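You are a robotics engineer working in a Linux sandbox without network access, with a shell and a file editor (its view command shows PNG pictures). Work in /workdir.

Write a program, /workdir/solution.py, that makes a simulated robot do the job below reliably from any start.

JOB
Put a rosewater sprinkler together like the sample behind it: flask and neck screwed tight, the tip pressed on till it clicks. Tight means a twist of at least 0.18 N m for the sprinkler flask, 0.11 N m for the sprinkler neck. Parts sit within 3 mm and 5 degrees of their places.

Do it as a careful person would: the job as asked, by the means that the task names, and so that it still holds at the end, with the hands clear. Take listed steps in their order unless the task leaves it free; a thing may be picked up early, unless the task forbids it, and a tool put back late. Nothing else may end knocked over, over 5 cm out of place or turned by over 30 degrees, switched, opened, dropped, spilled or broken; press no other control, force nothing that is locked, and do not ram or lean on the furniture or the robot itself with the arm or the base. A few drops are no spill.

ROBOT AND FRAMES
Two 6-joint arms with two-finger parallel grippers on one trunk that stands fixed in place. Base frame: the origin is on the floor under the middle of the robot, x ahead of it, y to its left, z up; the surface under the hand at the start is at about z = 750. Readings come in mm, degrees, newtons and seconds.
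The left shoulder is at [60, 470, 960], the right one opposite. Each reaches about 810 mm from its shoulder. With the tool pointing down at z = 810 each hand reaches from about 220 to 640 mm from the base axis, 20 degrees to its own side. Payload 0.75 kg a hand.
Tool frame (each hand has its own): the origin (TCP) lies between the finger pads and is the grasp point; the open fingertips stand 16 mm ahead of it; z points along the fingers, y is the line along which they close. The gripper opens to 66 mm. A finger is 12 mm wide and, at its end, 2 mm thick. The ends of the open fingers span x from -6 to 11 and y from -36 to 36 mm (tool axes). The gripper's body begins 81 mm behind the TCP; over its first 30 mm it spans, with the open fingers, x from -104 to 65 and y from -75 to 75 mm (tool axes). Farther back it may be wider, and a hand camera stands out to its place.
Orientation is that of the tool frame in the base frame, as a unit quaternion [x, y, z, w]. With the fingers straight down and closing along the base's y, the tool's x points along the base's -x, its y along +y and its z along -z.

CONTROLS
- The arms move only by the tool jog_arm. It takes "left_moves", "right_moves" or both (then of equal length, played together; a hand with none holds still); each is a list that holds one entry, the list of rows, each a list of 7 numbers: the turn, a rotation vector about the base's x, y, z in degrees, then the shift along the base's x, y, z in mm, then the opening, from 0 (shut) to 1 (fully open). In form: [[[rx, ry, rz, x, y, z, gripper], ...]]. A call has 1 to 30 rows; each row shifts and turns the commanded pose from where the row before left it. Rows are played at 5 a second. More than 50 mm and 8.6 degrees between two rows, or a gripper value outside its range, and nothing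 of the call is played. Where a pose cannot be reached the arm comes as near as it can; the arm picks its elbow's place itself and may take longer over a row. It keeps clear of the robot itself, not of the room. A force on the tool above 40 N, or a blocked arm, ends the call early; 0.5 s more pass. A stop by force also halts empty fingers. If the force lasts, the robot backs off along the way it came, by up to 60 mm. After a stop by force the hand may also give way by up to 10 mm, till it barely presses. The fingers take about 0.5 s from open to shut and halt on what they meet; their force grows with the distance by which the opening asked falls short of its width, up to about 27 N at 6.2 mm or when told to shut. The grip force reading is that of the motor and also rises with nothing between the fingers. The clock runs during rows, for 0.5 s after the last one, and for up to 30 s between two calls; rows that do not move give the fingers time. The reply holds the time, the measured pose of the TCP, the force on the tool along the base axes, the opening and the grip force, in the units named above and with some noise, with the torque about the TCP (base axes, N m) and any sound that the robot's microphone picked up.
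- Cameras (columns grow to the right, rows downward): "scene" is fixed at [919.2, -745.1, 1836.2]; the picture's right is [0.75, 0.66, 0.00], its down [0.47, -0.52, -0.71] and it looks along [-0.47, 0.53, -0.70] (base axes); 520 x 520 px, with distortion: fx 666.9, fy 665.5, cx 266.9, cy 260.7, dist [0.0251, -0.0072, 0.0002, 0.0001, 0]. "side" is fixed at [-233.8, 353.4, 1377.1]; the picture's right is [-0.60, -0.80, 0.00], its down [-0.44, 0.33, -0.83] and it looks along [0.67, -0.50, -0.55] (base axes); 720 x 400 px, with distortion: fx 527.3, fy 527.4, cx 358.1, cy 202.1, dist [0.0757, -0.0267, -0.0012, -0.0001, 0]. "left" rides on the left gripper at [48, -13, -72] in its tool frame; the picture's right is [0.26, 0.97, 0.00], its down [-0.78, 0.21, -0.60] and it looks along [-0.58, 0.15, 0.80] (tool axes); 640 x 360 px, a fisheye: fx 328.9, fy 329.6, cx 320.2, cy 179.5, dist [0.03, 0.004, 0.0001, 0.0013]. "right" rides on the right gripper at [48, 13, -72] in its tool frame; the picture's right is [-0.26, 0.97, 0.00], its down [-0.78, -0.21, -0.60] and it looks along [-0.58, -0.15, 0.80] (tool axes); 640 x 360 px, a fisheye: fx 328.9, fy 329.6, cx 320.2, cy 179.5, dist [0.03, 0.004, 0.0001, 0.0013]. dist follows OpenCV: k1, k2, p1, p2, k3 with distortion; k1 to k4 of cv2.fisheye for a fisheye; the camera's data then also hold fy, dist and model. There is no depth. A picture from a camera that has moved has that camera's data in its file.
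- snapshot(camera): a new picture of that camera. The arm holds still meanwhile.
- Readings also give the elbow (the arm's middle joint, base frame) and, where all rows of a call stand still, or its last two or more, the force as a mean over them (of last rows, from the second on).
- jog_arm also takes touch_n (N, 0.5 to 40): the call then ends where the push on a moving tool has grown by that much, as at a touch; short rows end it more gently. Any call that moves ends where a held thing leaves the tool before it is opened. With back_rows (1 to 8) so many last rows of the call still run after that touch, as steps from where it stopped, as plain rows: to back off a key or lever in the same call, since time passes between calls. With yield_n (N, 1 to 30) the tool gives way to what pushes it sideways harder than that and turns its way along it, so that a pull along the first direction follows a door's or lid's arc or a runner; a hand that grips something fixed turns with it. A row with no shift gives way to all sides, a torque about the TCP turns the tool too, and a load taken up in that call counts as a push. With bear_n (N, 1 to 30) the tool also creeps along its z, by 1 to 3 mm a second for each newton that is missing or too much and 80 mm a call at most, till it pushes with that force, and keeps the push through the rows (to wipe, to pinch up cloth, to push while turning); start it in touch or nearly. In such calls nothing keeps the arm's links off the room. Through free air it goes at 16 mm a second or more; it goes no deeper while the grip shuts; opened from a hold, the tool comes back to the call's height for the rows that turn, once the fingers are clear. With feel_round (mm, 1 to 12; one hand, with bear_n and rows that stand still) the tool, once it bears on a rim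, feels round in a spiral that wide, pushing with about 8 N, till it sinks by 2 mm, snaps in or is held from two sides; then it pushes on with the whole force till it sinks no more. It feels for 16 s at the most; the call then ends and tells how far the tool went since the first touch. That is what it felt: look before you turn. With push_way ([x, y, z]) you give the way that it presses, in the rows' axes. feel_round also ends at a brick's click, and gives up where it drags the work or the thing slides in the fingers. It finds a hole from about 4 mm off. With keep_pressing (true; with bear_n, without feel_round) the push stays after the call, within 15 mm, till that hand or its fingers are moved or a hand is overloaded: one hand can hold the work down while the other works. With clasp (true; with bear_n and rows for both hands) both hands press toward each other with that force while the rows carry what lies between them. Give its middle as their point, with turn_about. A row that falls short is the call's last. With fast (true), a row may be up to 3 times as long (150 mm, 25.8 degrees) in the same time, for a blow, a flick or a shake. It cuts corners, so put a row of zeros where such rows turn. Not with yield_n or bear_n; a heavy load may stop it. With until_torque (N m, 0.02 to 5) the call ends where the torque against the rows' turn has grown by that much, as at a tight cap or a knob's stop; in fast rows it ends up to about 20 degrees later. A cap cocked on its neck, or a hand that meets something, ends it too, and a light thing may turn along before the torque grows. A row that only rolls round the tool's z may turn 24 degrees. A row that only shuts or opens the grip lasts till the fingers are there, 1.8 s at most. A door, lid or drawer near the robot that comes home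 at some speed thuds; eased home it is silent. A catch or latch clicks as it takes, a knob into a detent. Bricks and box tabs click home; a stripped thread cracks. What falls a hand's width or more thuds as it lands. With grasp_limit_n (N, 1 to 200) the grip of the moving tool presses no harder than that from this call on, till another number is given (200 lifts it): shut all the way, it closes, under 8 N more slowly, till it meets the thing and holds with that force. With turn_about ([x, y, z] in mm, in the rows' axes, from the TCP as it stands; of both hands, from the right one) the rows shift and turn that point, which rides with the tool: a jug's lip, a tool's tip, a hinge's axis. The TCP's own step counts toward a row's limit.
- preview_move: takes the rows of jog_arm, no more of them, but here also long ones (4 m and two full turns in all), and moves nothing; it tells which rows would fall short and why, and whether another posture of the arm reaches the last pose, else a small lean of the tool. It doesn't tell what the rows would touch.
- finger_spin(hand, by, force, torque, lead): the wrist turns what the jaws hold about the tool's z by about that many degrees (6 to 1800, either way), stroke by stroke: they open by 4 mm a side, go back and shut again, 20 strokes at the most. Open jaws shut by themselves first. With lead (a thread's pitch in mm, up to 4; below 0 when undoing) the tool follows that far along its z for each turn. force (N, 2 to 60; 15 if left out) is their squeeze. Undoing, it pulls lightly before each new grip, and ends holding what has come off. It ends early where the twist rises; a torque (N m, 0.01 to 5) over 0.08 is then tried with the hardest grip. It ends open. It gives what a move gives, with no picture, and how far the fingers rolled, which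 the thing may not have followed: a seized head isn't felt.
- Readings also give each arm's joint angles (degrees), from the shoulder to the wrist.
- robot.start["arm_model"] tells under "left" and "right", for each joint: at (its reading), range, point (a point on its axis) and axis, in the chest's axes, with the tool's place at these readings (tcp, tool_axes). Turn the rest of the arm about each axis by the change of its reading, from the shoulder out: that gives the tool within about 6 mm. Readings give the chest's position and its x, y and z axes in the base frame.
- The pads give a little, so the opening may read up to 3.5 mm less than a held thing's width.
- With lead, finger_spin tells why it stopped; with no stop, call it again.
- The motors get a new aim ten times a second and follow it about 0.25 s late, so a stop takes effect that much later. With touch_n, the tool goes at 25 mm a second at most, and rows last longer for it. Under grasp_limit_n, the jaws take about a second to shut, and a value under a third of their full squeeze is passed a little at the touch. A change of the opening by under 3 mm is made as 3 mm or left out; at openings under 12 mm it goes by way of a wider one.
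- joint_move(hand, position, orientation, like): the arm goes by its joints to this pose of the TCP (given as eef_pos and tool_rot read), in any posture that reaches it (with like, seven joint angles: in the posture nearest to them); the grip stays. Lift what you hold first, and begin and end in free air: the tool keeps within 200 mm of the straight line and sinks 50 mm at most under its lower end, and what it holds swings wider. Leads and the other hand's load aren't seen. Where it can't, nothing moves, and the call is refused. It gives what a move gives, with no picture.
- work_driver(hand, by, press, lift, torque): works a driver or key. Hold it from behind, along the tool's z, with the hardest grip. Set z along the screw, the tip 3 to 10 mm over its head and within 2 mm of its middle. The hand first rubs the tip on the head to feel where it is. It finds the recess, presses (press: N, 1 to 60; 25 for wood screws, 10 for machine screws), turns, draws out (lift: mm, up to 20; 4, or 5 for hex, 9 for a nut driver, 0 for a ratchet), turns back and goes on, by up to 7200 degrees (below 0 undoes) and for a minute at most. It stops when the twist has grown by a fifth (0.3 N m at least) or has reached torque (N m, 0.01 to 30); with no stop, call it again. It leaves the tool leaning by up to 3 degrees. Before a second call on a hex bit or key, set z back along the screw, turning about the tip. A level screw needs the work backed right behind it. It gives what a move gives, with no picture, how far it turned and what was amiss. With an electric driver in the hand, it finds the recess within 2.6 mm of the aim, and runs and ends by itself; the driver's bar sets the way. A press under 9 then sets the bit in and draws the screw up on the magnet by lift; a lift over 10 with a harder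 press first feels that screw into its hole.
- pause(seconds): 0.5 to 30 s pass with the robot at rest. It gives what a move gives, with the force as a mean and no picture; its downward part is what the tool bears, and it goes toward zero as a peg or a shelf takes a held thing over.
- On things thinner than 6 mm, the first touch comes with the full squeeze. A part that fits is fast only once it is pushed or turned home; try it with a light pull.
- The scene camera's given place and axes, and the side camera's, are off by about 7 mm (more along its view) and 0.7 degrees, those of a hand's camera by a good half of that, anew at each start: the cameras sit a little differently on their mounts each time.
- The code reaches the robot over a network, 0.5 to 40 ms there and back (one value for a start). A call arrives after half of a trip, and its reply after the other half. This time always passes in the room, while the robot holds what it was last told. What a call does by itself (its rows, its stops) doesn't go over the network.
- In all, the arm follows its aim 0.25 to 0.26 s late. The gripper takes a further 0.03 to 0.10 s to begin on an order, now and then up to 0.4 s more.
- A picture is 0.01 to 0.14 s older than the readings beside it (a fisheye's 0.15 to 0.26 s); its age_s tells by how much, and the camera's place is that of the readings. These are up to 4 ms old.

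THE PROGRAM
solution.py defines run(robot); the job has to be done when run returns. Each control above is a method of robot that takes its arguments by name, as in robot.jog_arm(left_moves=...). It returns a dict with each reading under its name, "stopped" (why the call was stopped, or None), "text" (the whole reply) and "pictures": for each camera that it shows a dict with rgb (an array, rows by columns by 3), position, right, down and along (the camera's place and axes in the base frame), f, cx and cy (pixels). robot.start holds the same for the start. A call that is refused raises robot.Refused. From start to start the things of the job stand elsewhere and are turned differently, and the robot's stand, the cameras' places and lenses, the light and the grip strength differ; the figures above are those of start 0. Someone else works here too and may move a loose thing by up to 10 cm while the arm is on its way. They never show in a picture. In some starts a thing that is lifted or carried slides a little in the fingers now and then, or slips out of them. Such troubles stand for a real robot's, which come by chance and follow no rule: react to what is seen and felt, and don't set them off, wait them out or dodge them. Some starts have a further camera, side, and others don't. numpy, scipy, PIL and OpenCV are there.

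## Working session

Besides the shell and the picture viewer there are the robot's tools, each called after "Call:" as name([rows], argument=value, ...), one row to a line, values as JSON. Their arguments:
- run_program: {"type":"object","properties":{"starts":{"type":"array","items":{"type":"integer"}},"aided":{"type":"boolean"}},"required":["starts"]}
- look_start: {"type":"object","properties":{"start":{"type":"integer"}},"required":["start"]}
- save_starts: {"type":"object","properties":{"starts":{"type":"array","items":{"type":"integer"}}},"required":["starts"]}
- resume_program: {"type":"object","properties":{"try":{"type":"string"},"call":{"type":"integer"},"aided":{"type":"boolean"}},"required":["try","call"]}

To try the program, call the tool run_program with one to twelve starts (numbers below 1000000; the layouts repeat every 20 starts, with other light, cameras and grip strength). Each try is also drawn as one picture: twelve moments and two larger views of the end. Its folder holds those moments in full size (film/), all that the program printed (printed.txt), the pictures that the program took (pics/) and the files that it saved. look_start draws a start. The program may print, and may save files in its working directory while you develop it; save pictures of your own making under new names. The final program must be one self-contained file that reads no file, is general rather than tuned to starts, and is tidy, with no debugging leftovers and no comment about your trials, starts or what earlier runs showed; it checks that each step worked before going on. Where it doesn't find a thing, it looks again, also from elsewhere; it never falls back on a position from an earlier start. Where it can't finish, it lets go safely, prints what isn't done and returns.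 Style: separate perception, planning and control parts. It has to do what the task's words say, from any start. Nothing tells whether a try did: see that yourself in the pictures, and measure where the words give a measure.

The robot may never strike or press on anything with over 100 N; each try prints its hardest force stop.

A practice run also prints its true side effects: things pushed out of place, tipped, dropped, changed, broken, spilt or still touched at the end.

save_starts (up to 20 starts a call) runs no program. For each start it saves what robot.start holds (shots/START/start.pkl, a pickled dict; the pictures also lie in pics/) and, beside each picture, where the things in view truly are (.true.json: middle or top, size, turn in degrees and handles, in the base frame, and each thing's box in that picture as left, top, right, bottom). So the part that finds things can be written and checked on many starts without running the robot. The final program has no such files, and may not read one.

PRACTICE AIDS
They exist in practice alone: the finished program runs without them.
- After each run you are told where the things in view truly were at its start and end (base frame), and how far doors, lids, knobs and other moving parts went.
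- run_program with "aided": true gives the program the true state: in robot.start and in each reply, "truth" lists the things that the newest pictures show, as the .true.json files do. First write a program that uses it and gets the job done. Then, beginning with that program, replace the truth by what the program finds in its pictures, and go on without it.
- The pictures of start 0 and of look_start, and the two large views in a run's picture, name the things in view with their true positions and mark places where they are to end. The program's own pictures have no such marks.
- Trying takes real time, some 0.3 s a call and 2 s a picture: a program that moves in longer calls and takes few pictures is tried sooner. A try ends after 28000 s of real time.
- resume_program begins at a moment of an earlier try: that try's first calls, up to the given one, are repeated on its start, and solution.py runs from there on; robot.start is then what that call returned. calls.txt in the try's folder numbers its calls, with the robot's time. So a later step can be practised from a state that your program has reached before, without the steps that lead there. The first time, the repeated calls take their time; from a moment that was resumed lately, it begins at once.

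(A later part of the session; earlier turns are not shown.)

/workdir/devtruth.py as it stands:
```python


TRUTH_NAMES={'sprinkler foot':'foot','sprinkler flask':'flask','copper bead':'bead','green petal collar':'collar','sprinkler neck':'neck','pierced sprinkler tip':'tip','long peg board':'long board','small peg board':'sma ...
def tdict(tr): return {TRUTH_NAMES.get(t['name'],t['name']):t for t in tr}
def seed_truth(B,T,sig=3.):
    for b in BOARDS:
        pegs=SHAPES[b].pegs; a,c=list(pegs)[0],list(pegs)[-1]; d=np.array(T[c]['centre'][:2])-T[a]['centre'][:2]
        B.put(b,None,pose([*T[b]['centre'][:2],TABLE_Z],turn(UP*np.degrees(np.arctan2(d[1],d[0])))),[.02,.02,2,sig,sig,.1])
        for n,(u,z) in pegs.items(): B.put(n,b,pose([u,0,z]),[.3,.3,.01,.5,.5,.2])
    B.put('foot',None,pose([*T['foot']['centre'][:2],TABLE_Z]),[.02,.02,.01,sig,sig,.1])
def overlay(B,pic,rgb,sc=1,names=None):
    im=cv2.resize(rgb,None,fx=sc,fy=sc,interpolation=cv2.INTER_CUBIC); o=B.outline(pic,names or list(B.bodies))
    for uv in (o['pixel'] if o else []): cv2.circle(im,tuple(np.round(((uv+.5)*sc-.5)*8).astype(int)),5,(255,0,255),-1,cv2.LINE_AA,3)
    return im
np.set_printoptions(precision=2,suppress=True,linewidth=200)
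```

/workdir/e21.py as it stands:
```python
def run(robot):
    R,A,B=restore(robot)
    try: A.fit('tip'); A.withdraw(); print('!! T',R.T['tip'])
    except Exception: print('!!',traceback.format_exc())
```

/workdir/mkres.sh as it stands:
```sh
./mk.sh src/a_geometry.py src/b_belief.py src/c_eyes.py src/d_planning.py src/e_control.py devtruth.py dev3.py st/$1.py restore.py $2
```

```bash
cd /workdir && grep -v "head pan" runs/046_start25/dev.txt | grep -v "^  look" | cut -c1-150; ./mkres.sh 040_start16_517 e21.py
```

```text
== put_on right tip #0
     tip #5 rel [ -2.13  -0.46 132.26] tilt 8.8 z 1047.8 roll 1.5 lag -0.3 F [1.7, 3.1, -1.2] Tz 0.0 gap 25.9 T y113 t8 z1018 fy38
     tip #8 rel [  0.26   0.29 112.72] tilt 0.4 z 1028.4 roll -1.9 lag -0.2 F [-0.2, 0.1, 3.3] Tz -0.04 gap 25.9 T y113 t0 z1000 fy38
     tip #11 rel [  0.03   0.92 105.26] tilt 0.1 z 1020.9 roll -1.9 lag -0.3 F [1.0, 1.9, 2.1] Tz -0.01 gap 25.9 T y113 t0 z993 fy38
     tip #16 rel [ 1.47  1.18 99.52] tilt 0.8 z 1015.2 roll -1.9 lag -0.5 F [4.0, 7.3, 9.1] Tz -0.01 gap 25.9 T y113 t3 z987 fy38
     tip #17 rel [ 0.6   0.38 98.71] tilt 0.3 z 1014.4 roll -1.9 lag -0.5 F [-1.4, -4.4, 0.6] Tz 0.03 gap 25.9 T y113 t5 z985 fy38
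     tip #18 rel [ 0.47  0.35 97.01] tilt 0.2 z 1012.7 roll -1.9 lag -0.5 F [-1.1, -3.1, 4.9] Tz 0.04 gap 25.9 T y113 t5 z983 fy38
     tip #20 rel [-0.62 -0.35 97.03] tilt 6.3 z 1012.6 roll -1.9 lag -0.5 F [-1.1, -3.1, 4.9] Tz 0.04 gap 25.9 T y113 t6 z983 fy38
     tip #23 rel [ -0.19   0.06 115.51] tilt 5.7 z 1031.1 roll -1.4 lag 0.1 F [-5.1, -7.7, -4.2] Tz 0.03 gap 25.9 T y113 t5 z1002 fy38
     tip #26 rel [  0.55  -0.09 114.63] tilt 0.5 z 1030.2 roll -2.8 lag -0.6 F [5.3, 9.3, 2.4] Tz 0.03 gap 25.9 T y113 t1 z1002 fy38
     tip #29 rel [  0.63   0.41 105.43] tilt 1.0 z 1021.1 roll -3.1 lag -0.8 F [-0.1, 1.2, 1.9] Tz -0.03 gap 25.9 T y113 t0 z993 fy38
     tip #34 rel [ 0.29  0.43 97.72] tilt 0.2 z 1013.3 roll -4.5 lag -0.4 F [-1.2, 0.5, 6.3] Tz -0.02 gap 25.9 T y112 t1 z985 fy38
     tip #35 rel [ 0.65  1.14 97.05] tilt 0.3 z 1012.7 roll -4.5 lag -0.2 F [2.5, 4.0, 8.1] Tz -0.03 gap 25.9 T y112 t2 z985 fy38
     tip #36 rel [ 0.33  0.35 96.53] tilt 0.1 z 1012.1 roll -4.2 lag -0.5 F [-2.3, -3.9, 5.7] Tz 0.01 gap 25.9 T y113 t3 z984 fy38
     tip #38 rel [-0.84 -0.68 96.33] tilt 5.4 z 1012.1 roll -4.2 lag -0.5 F [-2.3, -3.9, 5.7] Tz 0.01 gap 25.9 T y113 t3 z984 fy38
     tip #41 rel [  0.46  -0.25 115.63] tilt 3.7 z 1031.2 roll -4.0 lag 0.1 F [0.6, 1.5, -5.4] Tz 0.03 gap 25.9 T y112 t3 z1003 fy38
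     tip #44 rel [  0.46   0.65 113.88] tilt 0.6 z 1029.4 roll -5.4 lag -0.0 F [5.3, 8.6, 2.3] Tz -0.03 gap 25.9 T y112 t0 z1002 fy38
     tip #47 rel [ -0.55   0.73 105.25] tilt 0.8 z 1020.8 roll -4.6 lag -0.3 F [0.7, 1.4, 2.5] Tz -0.05 gap 25.9 T y113 t0 z993 fy38
     tip #49 rel [ 0.11  0.97 97.42] tilt 0.3 z 1013.0 roll -5.7 lag -0.4 F [0.1, 0.1, 6.5] Tz -0.06 gap 25.9 T y112 t2 z985 fy38
     tip #50 rel [ 1.    1.76 96.96] tilt 0.6 z 1012.5 roll -5.7 lag -0.4 F [2.4, 3.6, 8.6] Tz -0.04 gap 25.9 T y112 t2 z985 fy38
     tip #51 rel [ 0.44  0.57 96.16] tilt 0.2 z 1011.7 roll -5.6 lag -0.5 F [2.2, 2.1, 11.6] Tz 0.0 gap 25.9 T y112 t3 z983 fy38
     tip #53 rel [-0.66 -0.56 96.04] tilt 4.9 z 1011.6 roll -5.6 lag -0.5 F [2.2, 2.1, 11.6] Tz 0.0 gap 25.9 T y112 t4 z983 fy38
     tip #56 rel [  0.26   0.38 114.59] tilt 4.3 z 1030.1 roll -4.5 lag -0.2 F [0.8, 1.3, -4.0] Tz 0.04 gap 25.9 T y113 t3 z1002 fy38
     tip #59 rel [  0.89   0.54 112.77] tilt 0.4 z 1028.2 roll -6.6 lag -0.5 F [5.1, 8.5, 2.4] Tz -0.02 gap 25.9 T y113 t1 z1001 fy38
     tip #62 rel [  0.66   0.21 105.06] tilt 0.3 z 1020.5 roll -7.0 lag -0.4 F [-1.2, -1.6, -0.2] Tz 0.01 gap 25.9 T y113 t0 z993 fy38
     tip #65 rel [ 0.02  0.14 97.35] tilt 0.1 z 1012.8 roll -7.4 lag -0.3 F [-2.9, -2.0, 4.0] Tz 0.03 gap 25.9 T y112 t2 z985 fy38
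     tip #66 rel [ 0.21  0.56 97.26] tilt 0.3 z 1012.7 roll -7.5 lag -0.1 F [-0.8, -1.0, 5.8] Tz -0.04 gap 25.9 T y112 t2 z985 fy38
     tip #67 rel [ 0.19  0.35 95.46] tilt 0.1 z 1010.9 roll -7.3 lag -0.3 F [0.1, -1.1, 6.3] Tz 0.01 gap 25.9 T y112 t4 z983 fy38
     tip #69 rel [-0.9  -0.48 96.13] tilt 5.4 z 1011.6 roll -7.3 lag -0.3 F [0.1, -1.1, 6.3] Tz 0.01 gap 25.9 T y112 t4 z983 fy38
     tip #72 rel [  0.96  -0.76 115.22] tilt 3.0 z 1030.4 roll -6.7 lag 0.2 F [0.2, 1.2, -3.7] Tz 0.04 gap 25.9 T y112 t3 z1003 fy38
     tip #75 rel [ -0.32  -0.   114.2 ] tilt 0.5 z 1029.4 roll -8.5 lag -0.3 F [3.6, 6.6, 0.0] Tz -0.05 gap 25.9 T y112 t1 z1003 fy38
     tip #78 rel [  0.56   0.71 104.06] tilt 1.4 z 1019.3 roll -9.0 lag -0.5 F [0.8, 0.3, 3.1] Tz -0.07 gap 25.9 T y112 t1 z992 fy38
     tip #80 rel [-0.24  0.55 96.98] tilt 0.2 z 1012.1 roll -9.4 lag -1.0 F [0.0, -0.4, 7.1] Tz -0.06 gap 25.9 T y112 t1 z985 fy38
     tip #81 rel [ 0.06  0.84 96.98] tilt 0.3 z 1012.1 roll -9.4 lag -1.1 F [0.6, -1.1, 7.5] Tz -0.07 gap 25.9 T y112 t1 z985 fy38
     tip #82 rel [-0.38  0.18 95.98] tilt 0.3 z 1011.1 roll -9.8 lag -0.6 F [-1.5, -2.7, 7.9] Tz 0.03 gap 25.9 T y112 t1 z984 fy38
     tip #84 rel [-0.68 -0.18 96.  ] tilt 2.1 z 1011.2 roll -9.8 lag -0.7 F [-1.5, -2.7, 7.9] Tz 0.03 gap 25.9 T y112 t1 z984 fy38
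== press_home tip right #84
     tip #85 rel [ 0.  0. 96.] tilt 0.0 z 1009.7 roll -9.9 lag -0.2 F [-1.2, -3.4, 11.5] Tz 0.03 gap 25.9 6 T y112 t1 z982 fy38
   !#86 heard: snap
     tip #86 rel [ 0.  0. 96.] tilt 0.0 z 1005.2 roll -9.9 lag -0.3 F [0.2, 0.3, 15.0] Tz 0.03 gap 25.9 9 T y112 t1 z979 fy38
     tip #101 rel [-0.5  -0.38 89.87] tilt 2.2 z 1023.0 roll 2.0 lag -0.0 F [-0.6, 2.0, 11.1] Tz 0.02 gap 0.0 5 T y112 t0 z979 fy38
     tip #102 rel [-0.5  -0.38 89.87] tilt 2.2 z 1022.9 roll 2.0 lag -0.0 F [4.5, 6.0, 19.4] Tz -0.01 gap 0.0 8 T y112 t0 z979 fy38
     tip #103 rel [-0.5  -0.38 89.87] tilt 2.2 z 1022.9 roll 2.0 lag -0.0 F [3.1, 4.7, 21.1] Tz 0.0 gap 0.0 10 T y112 t0 z979 fy38
     tip #104 rel [-0.5  -0.38 89.87] tilt 2.2 z 1023.1 roll 2.0 lag -0.1 F [-1.6, -1.9, -3.8] Tz 0.0 gap 0.0 0 T y112 t0 z979 fy38
     tip #111 rel [-0.31 -0.15 89.77] tilt 1.0 z 1025.2 roll 59.6 lag 0.5 F [-0.9, 5.3, -1.3] Tz 0.08 gap 64.7 FITTED T y112 t0 z979 fy38
== withdraw #111
!! T {'name': 'pierced sprinkler tip', 'centre': [342.0, -40.0, 993.0], 'size': [28.0, 28.0, 28.0], 'yaw': 112.0, 'tilt': 0, 'foot_top_z': [979.0, 100
```

Call:
resume_program(try="040_start16", call=517, aided=true)

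```text
start 16: the program ran to its end; ended at 1002 s after 57 calls; force stops 0; side effects: none; picture: runs/047_start16/film.png
truly, at the start (base frame, mm): sprinkler foot middle [458.0, 61.0, 783.0], turned 88.0 degrees; copper bead middle [395.0, -84.0, 777.0], turned 88.0 degrees; green petal collar middle [448.0, 202.0, 775.0], turned 101.0 degrees; sprinkler flask middle [431.0, 291.0, 808.0], turned 101.0 degrees; sprinkler neck middle [393.0, -144.0, 811.0], turned 88.0 degrees; pierced sprinkler tip middle [397.0, -24.0, 776.0], turned 88.0 degrees; small peg board middle [439.0, 246.0, 764.0], turned -79.0 degrees; long peg board middle [395.0, -84.0, 764.0], turned -92.0 degrees; sample sprinkler middle [619.0, 196.0, 879.0], turned 102.0 degrees; water jug middle [400.0, -350.0, 855.0], turned -70.0 degrees; sample sign middle [549.0, 85.0, 769.0], turned -102.0 degrees
truly, at the end (base frame, mm): sprinkler foot middle [309.0, 77.0, 783.0], turned 18.0 degrees; copper bead middle [309.0, 78.0, 799.0], turned -154.0 degrees; green petal collar middle [309.0, 77.0, 883.0], turned 110.0 degrees; sprinkler flask middle [309.0, 77.0, 852.0], turned 74.0 degrees; sprinkler neck middle [309.0, 77.0, 938.0], turned -140.0 degrees; pierced sprinkler tip middle [309.0, 77.0, 993.0], turned 11.0 degrees; water jug middle [400.0, -350.0, 855.0], turned -70.0 degrees; small peg board middle [438.0, 246.0, 764.0], turned -78.0 degrees; long peg board middle [393.0, -86.0, 764.0], turned -92.0 degrees
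!! T {'name': 'pierced sprinkler tip', 'centre': [309.0, 77.0, 993.0], 'size': [28.0, 28.0, 28.0], 'yaw': 11.0, 'tilt': 0, 'foot_top_z': [979.0, 1007.0]}
```

```bash
cd /workdir && grep -v "head pan" runs/047_start16/dev.txt | grep -v "^  look" | cut -c1-150
```

```text
== put_on left tip #0
     tip #6 rel [  0.74   3.42 126.69] tilt 8.5 z 1038.7 roll 70.4 lag 0.0 F [-0.7, 2.1, 0.1] Tz 0.04 gap 25.8 T y10 t8 z1013 fy18
     tip #9 rel [ -0.32   0.18 113.93] tilt 0.4 z 1025.3 roll 60.4 lag -0.5 F [7.3, -5.9, -1.0] Tz -0.09 gap 25.8 T y11 t1 z1002 fy18
     tip #12 rel [  0.05  -1.08 104.27] tilt 0.4 z 1015.6 roll 59.4 lag -0.3 F [-3.7, 2.5, -0.2] Tz 0.11 gap 25.8 T y10 t1 z992 fy18
     tip #15 rel [ 0.15 -0.1  96.6 ] tilt 0.7 z 1007.9 roll 57.7 lag -0.1 F [5.9, -2.6, 6.8] Tz -0.13 gap 25.8 T y11 t1 z985 fy18
     tip #16 rel [ 0.24 -0.18 96.61] tilt 0.7 z 1007.9 roll 57.8 lag -0.1 F [-3.4, 5.2, 4.9] Tz -0.14 gap 25.8 T y11 t1 z985 fy18
     tip #17 rel [ 0.35 -0.06 95.79] tilt 0.6 z 1007.1 roll 58.0 lag -0.4 F [3.7, -0.3, 9.4] Tz -0.2 gap 25.8 T y11 t1 z984 fy18
     tip #19 rel [ 0.11  0.43 95.79] tilt 2.4 z 1007.0 roll 58.0 lag -0.4 F [3.7, -0.3, 9.4] Tz -0.2 gap 25.8 T y11 t1 z984 fy18
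== press_home tip left #19
     tip #20 rel [ 0.  0. 96.] tilt 0.0 z 1004.6 roll 57.3 lag 0.3 F [8.0, -6.8, 16.2] Tz -0.1 gap 25.8 6 T y11 t2 z982 fy18
   !#21 heard: snap
     tip #21 rel [ 0.  0. 96.] tilt 0.0 z 1001.6 roll 57.0 lag 0.4 F [6.9, -4.9, 17.1] Tz -0.13 gap 25.8 9 T y11 t2 z978 fy18
     tip #37 rel [-0.11  0.61 90.42] tilt 3.2 z 1024.0 roll 1.3 lag -0.0 F [3.7, -4.8, 15.4] Tz 0.01 gap 0.0 5 T y11 t2 z979 fy18
     tip #38 rel [-0.11  0.61 90.42] tilt 3.2 z 1024.1 roll 1.3 lag -0.1 F [3.0, -3.3, 18.8] Tz -0.01 gap 0.0 8 T y11 t1 z979 fy18
     tip #39 rel [-0.11  0.61 90.42] tilt 3.2 z 1024.1 roll 1.3 lag -0.2 F [-0.5, 0.4, 19.3] Tz 0.01 gap 0.0 10 T y11 t1 z979 fy18
     tip #40 rel [-0.11  0.61 90.42] tilt 3.2 z 1024.1 roll 1.3 lag -0.1 F [1.5, -3.0, -0.4] Tz -0.03 gap 0.0 0 T y11 t0 z979 fy18
     tip #47 rel [-0.09  0.03 90.11] tilt 1.2 z 1036.2 roll 1.3 lag 0.0 F [3.0, -5.8, 2.4] Tz 0.0 gap 26.1 FITTED T y11 t0 z979 fy18
== withdraw #47
!! T {'name': 'pierced sprinkler tip', 'centre': [309.0, 77.0, 993.0], 'size': [28.0, 28.0, 28.0], 'yaw': 11.0, 'tilt': 0, 'foot_top_z': [979.0, 1007.
```

```bash
cd /workdir && ls && wc -l src/*.py && cat mkdev.sh && cat src/e_control.py
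```

```text
an1.py
an2.py
armfit.py
bundle.py
cam.py
col.py
dev.txt
dev2.py
dev3.py
devlib.py
devtruth.py
e1.py
e10.py
e11.py
e12.py
e13.py
e14.py
e15.py
e16.py
e17.py
e18.py
e19.py
e2.py
e20.py
e21.py
e3.py
e4.py
e5.py
e6.py
e7.py
e8.py
e9.py
ed.py
fingerfit.py
fit004.pkl
fitset.py
fm_left.npy
fm_right.npy
hold.py
jc.py
jl.py
kin.py
lg.py
mk.sh
mkdev.sh
mkres.sh
moves.pkl
off.py
ov.py
p1.py
p2.py
p3.py
p4.py
p5.py
p6.py
p7.py
p8.py
pics
prof.pkl
rect.py
replay.py
restore.py
route.pkl
runs
shapes.py
shots
sm.py
solution.py
src
src_v1
src_v2
src_v3
st
start0
state.py
t1.py
t10.py
t11.py
t12.py
t13.py
t14.py
t15.py
t16.py
t17.py
t18.py
t19.py
t2.py
t20.py
t21.py
t22.py
t23.py
t24.py
t25.py
t26.py
t27.py
t28.py
t29.py
t3.py
t30.py
t31.py
t32.py
t33.py
t34.py
t35.py
t36.py
t37.py
t4.py
t5.py
t6.py
t7.py
t8.py
t9.py
tips.pkl
tools.py
v
   400 src/a_geometry.py
   381 src/b_belief.py
   353 src/c_eyes.py
   366 src/d_planning.py
   586 src/e_control.py
  2086 total
./mk.sh src/a_geometry.py src/b_belief.py src/c_eyes.py src/d_planning.py src/e_control.py devtruth.py dev3.py ${1:-e11.py}


# ======================================================================== control: one arm

class Arm:
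    """Drives one arm to true poses, making up for the sag and the dead bands of its soft joints."""
    DEAD_BAND = np.array([0.13, 0.8, 0.38, 0.12, 0.19, 0.1])
    FINEST = np.array([0.04, 0.06, 0.06, 0.08, 0.08, 0.1])
    STIFFNESS = np.array([1.5, 3.5, 3.5, 0.5, 1.2, 0.3])
    WRIST_FRICTION = 0.04

    def __init__(self, hand, robot, eyes, planner):
        self.hand, self.robot, self.eyes, self.planner = hand, robot, eyes, planner
        self.belief, self.chain = eyes.belief, eyes.belief.chains[hand]
        side = 1 if hand == "left" else -1
        self.home = pose([250, 300 * side, 1080], tool_axes(-40 * side))
        self.command, self.command_known = read_pose(eyes.reading, hand), False
        self.sag = np.array([0.0, -1.0, -0.3, 0.0, 0.0, 0.0])
        self.opening, self.grip = min(1.0, self.read("finger_gap") / OPENING), None

    def read(self, name):
        return self.eyes.reading[self.hand + "_" + name]

    @property
    def joints(self):
        return self.belief.joints[self.hand]

    @property
    def tool(self):
        return self.belief.pose(self.hand)

    def jump(self, command):
        """Goes to a pose by the joints, after which the commanded pose is known exactly."""
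        like = self.chain.to_reading(self.joints)
        try:
            reply = self.robot.joint_move(hand=self.hand, position=command[:3, 3].tolist(), like=like,
                                          orientation=Rotation.from_matrix(command[:3, :3]).as_quat().tolist())
        except self.robot.Refused:
            return
        self.eyes.note(reply)
        self.command, self.command_known = command, not reply["stopped"]

    def recover_command(self):
        """A stop leaves the commanded pose unknown; this, in free air, makes it known again."""
        if not self.command_known:
            self.jump(self.command)

    def _play(self, commands, rest=0, **options):
        """Plays commanded poses as rows, then so many rows that stand still. Returns why it was stopped, if it was."""
        commands = [*commands, *[[self.command, *commands][-1]] * rest]
        for first in range(0, len(commands), 30):
            batch = [self.command, *commands[first:first + 30]]
            rows = [[*difference(b, a).tolist(), self.opening] for a, b in zip(batch, batch[1:])]
            reply = self.robot.jog_arm(**{self.hand + "_moves": [rows]}, **options)
            self.eyes.note(reply)
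            self.command = batch[-1]
            if reply["stopped"]:
                self.command, self.command_known = self.chain.forward(self.joints + self.sag), False
                return reply["stopped"]
        return None

    def _follow(self, path, push=0.0, free=True, rest=0):
        if path is None:
            raise Setback(f"the {self.hand} hand finds no way")
        path = np.array(path)
        steps = np.diff([self.joints, *path], axis=0)
        bend = self.chain.forward_rates(path[-1])[1][5] / DEG / 1000 * -push / self.STIFFNESS
        ways = np.where(np.abs(bend) > 0.05, np.sign(bend), np.clip(steps * len(path) / self.FINEST, -1, 1))
        aims = [self.command, *(self.chain.forward(aim) for aim in path + self.sag + bend + ways * self.DEAD_BAND)]
        commands = []
        for a, b in zip(aims, aims[1:]):
            change = difference(b, a)
            count = int(max(np.linalg.norm(change[3:]) / 45, np.linalg.norm(change[:3]) / 8)) + 1
            commands += [pose(a[:3, 3] + share * change[3:], turn(share * change[:3]) @ a[:3, :3])
                         for share in np.arange(1, count + 1) / count]
        stopped = self._play(commands, rest)
        if stopped:
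            raise Setback(f"the {self.hand} arm was stopped: {stopped}")
        if free:
            gain = 0.8 if np.abs(steps[:, :5].sum(0)).max() > 4 else 0.35
            self.sag = np.clip(self.sag + gain * np.abs(ways[-1]) * (path[-1] - self.joints), -4, 4)

    def go(self, goal, step=12.0, **manner):
        """Goes straight to a pose; push (N) adds a downward force, and free tells that nothing is being touched."""
        self._follow(self.planner.line(self.hand, self.joints, goal, step), **manner)

    def travel(self, goal, load=None):
        """Goes to a pose over whatever is in the way and comes to rest there."""
        self._follow(self.planner.route(self.hand, goal, self.read("finger_gap"), load), rest=2)
        self.recover_command()

    def settle(self, goal, leeway, tolerance=0.6, tries=4):
        """Corrects until the tool is at a pose, or up to so much above or below it."""
        for _ in range(tries):
            miss = difference(goal, self.tool)
            if np.linalg.norm(miss[3:5]) < tolerance and abs(miss[5]) < leeway and np.abs(miss[:2]).max() < tolerance:
                return
            self.go(shifted(goal, -miss[5] * UP) if 0 < miss[5] < leeway else goal, step=2.0)

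    def press(self, force, start=None):
        """Bears down with about this force where the tool stands, or straight under a start; zero takes the force off."""
        goal = self.tool if start is None else shifted(start, (self.tool - start)[2, 3] * UP)
        self.go(goal, push=force, free=False, rest=1)

    def roll(self, angle, step=20.0, rest=0, **options):
        """Turns the tool about its own z. Returns why it was stopped, if it was."""
        count = int(abs(angle) / step) + 1
        return self._play([self.command @ pose(rotation=turn(UP * angle * k / count)) for k in range(1, count + 1)],
                          rest, **options)

    def twist(self, readings):
        """The mean twist that the tool exerts about its z, less the wrist's own friction."""
        torques = [self.read("torque")]
        while len(torques) < readings:
            self._play([], rest=1)
            torques.append(self.read("torque"))
        return -np.mean(torques, axis=0) @ self.tool[:3, 2] - self.WRIST_FRICTION

    def set_gap(self, gap):
        self.opening = float(min(1.0, gap / OPENING))
        self._play([], rest=4)

    def shut(self, grip):
        self.grip = grip
        self.set_gap(0)

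    def holds_something(self):
        return self.opening == 0 and self.read("finger_gap") > 5

    def holds_properly(self):
        return self.holds_something() and -4.5 < self.read("finger_gap") - self.grip.width < 1.5


# ======================================================================== control: the job

class Assembler:
    """Carries out the steps of the job and checks each of them."""
    ON_TABLE = (0.02, 0.02, 0.01, 2.0, 2.0, 0.1)
    ON_STUD = (0.7, 0.7, 0.01, 0.4, 0.4, 1.5)
    IN_HAND = (1.5, 1.5, 0.01, 0.8, 0.8, 0.7)
    NUDGED = (0, 0, 0, 1.5, 1.5, 0)
    FOOT_WEIGHT, TOUCH = 4.0, 1.5
    STROKE_START, STROKE_END = 160.0, -150.0
    FREE_TURN = 1050.0
    MOST_SETBACKS, MOST_REPEATS = 16, 5

    def __init__(self, robot):
        self.eyes = Eyes(robot)
        self.belief = self.eyes.belief
        self.planner = Planner(self.belief)
        self.arms = {hand: Arm(hand, robot, self.eyes, self.planner) for hand in HANDS}
        self.troubles = (Setback, robot.Refused, np.linalg.LinAlgError)
        self.to_do = list(PARTS)[1:]
        self.turned = dict.fromkeys(PARTS, 0.0)

    def load(self, hand):
        part = self.belief.held(hand)
        return Gripper.around(SHAPES[part], self.belief.relative(part, hand)) if part else None

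    def park(self, hand):
        arm = self.arms[hand]
        if np.linalg.norm((arm.tool - arm.home)[:3, 3]) > 40:
            arm.travel(arm.home, self.load(hand))

    def use(self, hand):
        """The arm of a hand, with the other one out of its way."""
        self.park(OTHER[hand])
        return self.arms[hand]

    def height(self, part):
        return self.belief.relative(part, PARTS[part].base)[2, 3]

    def lean(self, part):
        return angle_between(self.belief.pose(part)[:3, 2], UP)

    def top(self, point, radius):
        """The height of the highest thing that stands so near to a point."""
        points = np.vstack([[*point[:2], TABLE_Z], *self.planner.room().points.values()])
        return points[np.linalg.norm((points - point)[:, :2], axis=1) < radius, 2].max()

    # ---------------------------------------------------------------- looking

    def see(self, cameras, *needed):
        """Looks through these cameras and makes sure that the needed things are still where they were."""
        eyes = self.eyes
        eyes.moved.clear()
        pictures = [eyes.look(camera) for camera in cameras]
        for name in needed:
            if any(name in self.belief.stack(mover) for mover in eyes.moved):
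                raise Setback(f"the {name} has been moved")
            if eyes.gone(name, pictures) and not self.belief.carrier(name):
                raise Setback(f"the {name} is not where it was")

    def survey(self):
        """Finds the things from above, then learns the errors of both arms and cameras from nearer views."""
        eyes, belief, pictures = self.eyes, self.belief, []
        for views in (slice(2), slice(2, None)):
            for hand in HANDS:
                arm = self.use(hand)
                for view in self.planner.overviews(hand)[views]:
                    if views.stop or eyes.missing - {"sample"}:
                        arm.travel(view, self.load(hand))
                        pictures.append(eyes.look(hand))
        if eyes.missing - {"sample"}:
            raise Setback("not found: " + ", ".join(eyes.missing))
        self.planner.mark_area()
        for hand, board in zip(HANDS[::-1], BOARDS[::-1]):
            pictures += self.look_closer(hand, (2 * belief.position(board) + belief.position("foot")) / 3)
        for part in self.to_do:
            if not belief.carrier(part) and eyes.unconfirmed(part, pictures):
                belief.bodies.pop(part, None)
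        if not eyes.moved:
            eyes.refit(pictures)
        if self.planner.table_edge == np.inf:
            self.planner.table_edge = eyes.table_edge(self.planner.area[:, 0].min())
        for part in self.to_do:
            if part not in belief.bodies:
                self.find(part, pictures)
        eyes.first_survey = eyes.first_survey or (belief.copy(), pictures)

    def look_closer(self, hand, point, nearer=0):
        arm, pictures = self.use(hand), []
        for view in self.planner.close_views(hand, point, nearer):
            arm.travel(view, self.load(hand))
            pictures.append(self.eyes.look(hand))
        return pictures

    def find(self, part, pictures):
        """Looks for a lost part in the pictures of a survey, then from near by at the places where it seems to be."""
        belief = self.belief
        for rough in self.eyes.glimpse(part, pictures):
            belief.put(part, None, rough, self.eyes.ASTRAY)
            middle = outward(rough, SHAPES[part].height / 2 * UP)
            near = self.look_closer(self.planner.nearer_hand(middle), middle, nearer=75)
            belief.bodies.pop(part)
            if near and self.eyes.pin_down(part, rough, near):
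                self.trace(self.arms["left"], part, "FOUND", belief.bodies[part].parent, belief.pose(part)[:3, 2:].T)
                return
        raise Setback(f"the {part} is not found")

    # ---------------------------------------------------------------- taking

    def check_hold(self, arm, part):
        if not arm.holds_properly():
            raise Setback(f"the {arm.hand} hand has no proper grip on the {part}")

    def hover(self, arm, part, grip, axes):
        """Goes with open fingers to just over a part, stopping to look before it sinks among its neighbours."""
        def over(height):
            return self.planner.above(arm.hand, backed_off(self.planner.grasp(grip, part, axes), 30), height)
        arm.set_gap(approach_gap(grip))
        grasp = self.planner.grasp(grip, part, axes)[:3, 3]
        lowest = max(self.top(grasp, 35) + 35, grasp[2] + 45)
        highest = max(lowest, self.top(grasp, 130) + 35)
        arm.travel(over(highest))
        self.see([arm.hand], part)
        for height in np.linspace(highest, lowest, round((highest - lowest) / 30) + 1)[1:]:
            arm.go(over(height), rest=2)
            self.see([arm.hand], part)

    def close_in(self, arm, part, grip, axes):
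        """Comes down around a part, looking on the way, and shuts the fingers on it."""
        for rise in (22, 7):
            arm.go(backed_off(self.planner.grasp(grip, part, axes), rise), rest=2)
            self.see([arm.hand], part)
        arm.settle(self.planner.grasp(grip, part, axes), 1.2)
        arm.shut(grip)
        self.check_hold(arm, part)

    def grasp(self, part, bottom):
        """Shuts a free hand on a part in a way that lets it bring the part to a point. Returns the arm."""
        choice = self.planner.grip(part, bottom, [hand for hand in HANDS if not self.belief.held(hand)])
        if choice is None:
            if part in self.to_do and self.belief.bodies[part].parent is None:
                del self.belief.bodies[part]
            raise Setback(f"no grip for the {part} is in reach")
        _, hand, axes = choice
        arm = self.use(hand)
        self.hover(arm, part, PARTS[part].carry, axes)
        self.close_in(arm, part, PARTS[part].carry, axes)
        return arm

    def take(self, part):
        belief = self.belief
        arm = self.grasp(part, outward(belief.pose(PARTS[part].base), PARTS[part].loose * UP))
        sigma = self.IN_HAND if belief.bodies[part].parent else np.multiply(self.IN_HAND, 2.5)
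        belief.hand_over(part, arm.hand, sigma)
        self.turned[part] = 0.0
        self.see([arm.hand])
        start = arm.tool
        arm.go(shifted(start, 20 * UP), step=3, free=False)
        arm.go(shifted(start, 34 * UP), step=5, rest=2)
        self.check_hold(arm, part)
        belief.loosen(part, sigma)
        self.see([arm.hand], part)

    # ---------------------------------------------------------------- putting

    def putting_axes(self, arm, part, hold, bottom):
        putting = self.planner.putting(arm.hand, part, hold, bottom, self.planner.room())
        if putting is None:
            raise Setback(f"the {part} cannot be put down as it is held")
        return putting[1]

    def rise(self, arm):
        """Goes straight up until the fingers and their load are over what stands beneath them."""
        start, load = arm.tool, self.load(arm.hand)
        boxes = Gripper.fingers(arm.read("finger_gap")) if load is None else np.concatenate([Gripper.fingers(0), load])
        climb = self.top(start[:3, 3], 45) + 10 - Gripper.lowest(boxes, start)
        if climb > 0:
            arm.go(shifted(start, min(climb, 12 if load is None else 30) * UP), step=6, free=False)
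            arm.go(self.planner.above(arm.hand, arm.tool, start[2, 3] + max(climb, 15)), rest=2)

    def let_go(self, arm):
        arm.press(0)
        arm.set_gap(arm.read("finger_gap") + 26)
        self.rise(arm)

    def set_down(self, arm, part):
        """Stands a held part on a free spot of the table; where there is none in reach, it stays in the hand."""
        belief, goal = self.belief, self.planner.spare_place(arm.hand, part)
        if goal is None:
            return
        spot = outward(goal, belief.relative(part, arm.hand)[:3, 3])
        arm.travel(self.planner.above(arm.hand, goal, goal[2, 3] + 45), self.load(arm.hand))
        belief.loosen(part, self.IN_HAND)
        self.see([arm.hand])
        goal = holding_pose(belief.relative(part, arm.hand), spot, goal[:3, :3])
        arm.go(shifted(goal, 10 * UP), step=6)
        arm.go(goal, step=2, push=self.TOUCH, free=False, rest=1)
        self.trace(arm, part, "SET DOWN")
        belief.put(part, None, pose([*belief.position(part)[:2], TABLE_Z]), self.eyes.ON_GROUND)
        self.let_go(arm)

    def move_foot(self, way):
        """Slides the foot, by the top part that holds it, over the table: it is too heavy to be lifted at arm's length."""
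        belief = self.belief
        handle = [name for name in belief.stack("foot") if name not in ("collar", "tip")][-1]
        bend, bottom = np.array(way) + belief.position(handle) - belief.position("foot")
        arm = self.grasp(handle, bottom)
        hold = belief.relative(handle, arm.hand)
        goal = holding_pose(hold, bottom, self.putting_axes(arm, handle, hold, bottom))
        belief.hand_over("foot", arm.hand, self.IN_HAND)
        try:
            for stage in (holding_pose(hold, bend, arm.tool[:3, :3]), goal):
                arm.go(stage, step=5, push=-self.FOOT_WEIGHT, free=False, rest=1)
                self.trace(arm, "foot")
                self.check_hold(arm, handle)
            arm.go(shifted(goal, -UP), step=2, free=False, rest=1)
        finally:
            belief.put("foot", None, pose([*belief.position("foot")[:2], TABLE_Z]), self.ON_TABLE)
        self.let_go(arm)
        self.see([arm.hand], "foot")

    def site_foot(self):
        """Brings the foot to where the hands can work on it. Once it bears parts, it is moved only if it has to be."""
        place, way = self.belief.position("foot"), self.planner.slide()
        if self.planner.driver(place) and (len(self.belief.stack("foot")) > 1 or way is None):
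            return
        if way is None:
            raise Setback("there is no room in reach for the foot")
        if np.linalg.norm(way[-1] - place) > 10:
            self.move_foot(way)

    def watch(self, arm, point):
        """Brings the other hand to where it sees a point from the side. Returns the cameras that see the point."""
        other = self.arms[OTHER[arm.hand]]
        lookout = self.planner.lookout(other.hand, point)
        if lookout is None:
            return [arm.hand]
        other.travel(lookout)
        return [arm.hand, other.hand]

    def put_on(self, arm, part):
        """Lowers a held part over the stud of its base until it rests. Returns the cameras that see it there."""
        belief, base, rest = self.belief, PARTS[part].base, PARTS[part].loose
        entry = SHAPES[base].height
        allowance, steepest = (1.5, 4.0) if PARTS[part].home < rest else (5.0, 20.0)
        axes = self.putting_axes(arm, part, belief.relative(part, arm.hand), belief.position(base) + rest * UP)

        def over(height):
            return holding_pose(belief.relative(part, arm.hand), outward(belief.pose(base), height * UP), axes)

        def look(loosen=True):
            self.check_hold(arm, part)
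            if loosen:
                belief.loosen(part, self.IN_HAND)
                belief.loosen("foot", self.NUDGED)
            self.see(cameras, part, "foot")
            self.trace(arm, part)

        self.park(OTHER[arm.hand])
        arm.travel(self.planner.above(arm.hand, over(entry), over(entry + 30)[2, 3]), self.load(arm.hand))
        cameras = self.watch(arm, outward(belief.pose(base), entry * UP))
        look()
        for _ in range(6):
            arm.go(over(entry + 14), step=5, rest=2)
            look(loosen=False)
            arm.go(over(entry + 7), step=2, rest=2)
            look(loosen=False)
            arm.settle(over(entry + 3.5), 2.2)
            arm.go(over(entry - 4), step=1.5, free=False, rest=1)
            self.trace(arm, part)
            for push in (0, 1.5, 3):
                if self.height(part) > rest + allowance / 3 and (push < 2 or self.height(part) < entry - 3):
                    deepest = rest - 1 if self.height(part) < entry - 3 else self.height(part) - 3
                    arm.go(over(deepest), step=2, push=push, free=False, rest=1)
                    self.trace(arm, part)
            look()
            if self.height(part) < rest + allowance and self.lean(part) < steepest:
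                self.seat(part, rest)
                return cameras
            arm.go(shifted(arm.tool, (entry + 16 - self.height(part)) * UP), step=3, free=False, rest=2)
            look()
        raise Setback(f"the {part} does not go onto the {base}")

    def seat(self, part, height):
        self.belief.put(part, PARTS[part].base, pose(height * UP), self.ON_STUD)
        self.belief.loosen("foot", self.NUDGED)

    # ---------------------------------------------------------------- screwing

    def screw(self, part, holder):
        """Turns a part that rests on its thread until it is tight, taking hold anew for each stroke of the wrist."""
        belief, grip = self.belief, PARTS[part].thread.grip
        ready = holder and holder.hand == self.planner.driver(belief.position("foot")) and angle_between(holder.tool[:3, 2], -UP) < 2.5
        if ready:
            self.spin(holder, part)
        if holder:
            self.let_go(holder)
            self.see([holder.hand], part)
        self.site_foot()
        arm = self.use(self.planner.driver(belief.position("foot")))
        heading = self.planner.heading(arm.hand, belief.position("foot"))
        if not ready:
            self.hover(arm, part, grip, tool_axes(heading))
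        arm.set_gap(approach_gap(grip))
        for _ in range(8):
            arm.go(shifted(grasp_pose(grip, belief.pose(part), tool_axes(heading + arm.joints[5])), 26 * UP))
            arm.recover_command()
            arm.roll(arm.joints[5] - self.STROKE_START)
            self.close_in(arm, part, grip, tool_axes(heading + self.STROKE_START))
            if self.spin(arm, part) and self.tighten(arm, part):
                self.let_go(arm)
                self.seat(part, PARTS[part].home)
                return arm
            arm.press(0)
            arm.set_gap(approach_gap(grip))
            arm.go(shifted(arm.tool, 10 * UP), step=6, free=False)
        raise Setback(f"the {part} does not get tight")

    def spin(self, arm, part):
        """Turns a gripped part quickly along the free length of its thread. Returns whether the wrist can go on to tighten."""
        start, loose, home = arm.joints[5], PARTS[part].loose, PARTS[part].home
        angle, stopped = min(start - self.STROKE_END, self.FREE_TURN - self.turned[part]), None
        if angle > 10:
            arm.press(4)
            stopped = arm.roll(angle, until_torque=0.1)
            self.turned[part] = self.FREE_TURN if stopped else self.turned[part] + angle
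            self.trace(arm, part, self.turned[part])
        self.seat(part, loose + (home - loose) * self.turned[part] / self.FREE_TURN)
        return not stopped and arm.joints[5] > self.STROKE_END + 80

    def tighten(self, arm, part):
        """Turns a gripped part in small steps until the twist is well over what is needed or grows no more."""
        _, needed, push = PARTS[part].thread
        twist, strains = 0.0, []
        arm.press(push)
        while arm.joints[5] > self.STROKE_END and len(strains) < 14:
            if arm.roll(8.0 if twist < 0.4 * needed else 3.0, rest=2):
                return False
            self.check_hold(arm, part)
            twist = arm.twist(1)
            if twist > 0.5 * needed or len(strains) > 1:
                twist = arm.twist(5)
                strains += [twist] * bool(twist > 0.5 * needed)
            self.trace(arm, part, 'twist %.3f' % twist)
            if twist > 1.3 * needed + 0.03:
                return True
        return len(strains) > 2 and np.mean(sorted(strains)[-3:]) > needed + 0.03

    # ---------------------------------------------------------------- pressing

    def press_home(self, part, holder):
        """Pushes a gripped part down, harder and harder, until it clicks."""
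        arm = holder or self.grasp(part, self.belief.position(part))
        start, clicked = arm.tool, False
        for force in (6, 9, 11, 13, 15, 17):
            arm.press(force, start)
            self.trace(arm, part, force)
            clicked = any(sound in self.eyes.reading["text"] for sound in ("snap", "click"))
            if clicked or not arm.holds_properly():
                break
        self.seat(part, PARTS[part].home if clicked else PARTS[part].loose)
        self.let_go(arm)
        if not clicked:
            raise Setback(f"the {part} does not click")

    def press_square(self, part):
        """Presses on a part's top with shut fingers, as it may have clicked in askew. Returns the arm."""
        belief, planner, place = self.belief, self.planner, self.belief.position(part)
        arm = self.use(planner.nearer_hand(place))
        upright = pose(place, tool_axes(planner.heading(arm.hand, place)))
        axes = planner.above(arm.hand, upright, place[2] + SHAPES[part].height + 40)[:3, :3]

        def over(height):
            return pose(outward(belief.pose(part), (SHAPES[part].height + height) * UP) - axes @ Gripper.FINGERTIP, axes)

        arm.travel(over(24))
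        self.see([arm.hand], part)
        arm.go(over(10), step=4, rest=2)
        self.see([arm.hand], part)
        arm.set_gap(0)
        arm.settle(over(3), 1.5)
        arm.go(over(0), step=1.5, free=False, rest=1)
        start = arm.tool
        for force in (5, 8, 10, 0):
            arm.press(force, start)
            self.trace(arm, part, force)
        arm.go(shifted(arm.tool, 12 * UP), step=4, free=False)
        self.let_go(arm)
        return arm

    # ---------------------------------------------------------------- the whole

    def fit(self, part):
        """Brings a part from wherever it is to its place and fastens it."""
        belief, holder, cameras = self.belief, None, []
        if part not in belief.stack("foot"):
            self.site_foot()
            if not belief.carrier(part):
                self.take(part)
            holder = self.arms[belief.carrier(part)]
            cameras = self.put_on(holder, part)
        if PARTS[part].thread:
            cameras = self.watch(self.screw(part, holder), belief.position(part))
        elif PARTS[part].home < PARTS[part].loose:
            if holder or self.height(part) > PARTS[part].home + 2.5:
                self.press_home(part, holder)
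            cameras = self.watch(self.press_square(part), belief.position(part))
        elif holder:
            self.let_go(holder)
        self.see(cameras, part)
        self.trace(self.arms["left"], part, "FITTED")
        if abs(self.height(part) - PARTS[part].home) > 2.5 or self.lean(part) > 4.5:
            raise Setback(f"the {part} does not sit in its place")

    def withdraw(self):
        """Gets both hands empty and clear of the work."""
        belief = self.belief
        for arm in self.arms.values():
            if not arm.holds_something():
                belief.bodies.pop(belief.held(arm.hand), None)
            if belief.held(arm.hand):
                self.rise(arm)
            else:
                self.let_go(arm)
        for hand in sorted(HANDS, key=lambda hand: (bool(belief.held(hand)), -self.arms[hand].tool[2, 3])):
            if belief.held(hand):
                self.set_down(self.arms[hand], belief.held(hand))
            self.park(hand)

    def assemble(self):
        """Fits the parts in their order. After a setback it clears the hands and looks at everything anew."""
        setbacks = Counter()
        for arm in self.arms.values():
            arm.jump(arm.home)
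        while self.to_do and sum(setbacks.values()) < self.MOST_SETBACKS and self.MOST_REPEATS not in setbacks.values():
            try:
                if setbacks:
                    self.withdraw()
                self.survey()
                while self.to_do:
                    self.fit(self.to_do[0])
                    self.to_do.pop(0)
            except self.troubles as setback:
                print(f"Setback: {setback}.")
                setbacks[str(setback)] += 1
        for _ in range(3):
            try:
                return self.withdraw()
            except self.troubles as setback:
                print(f"Setback while withdrawing: {setback}.")

    def trace(self, *args):
        pass
```

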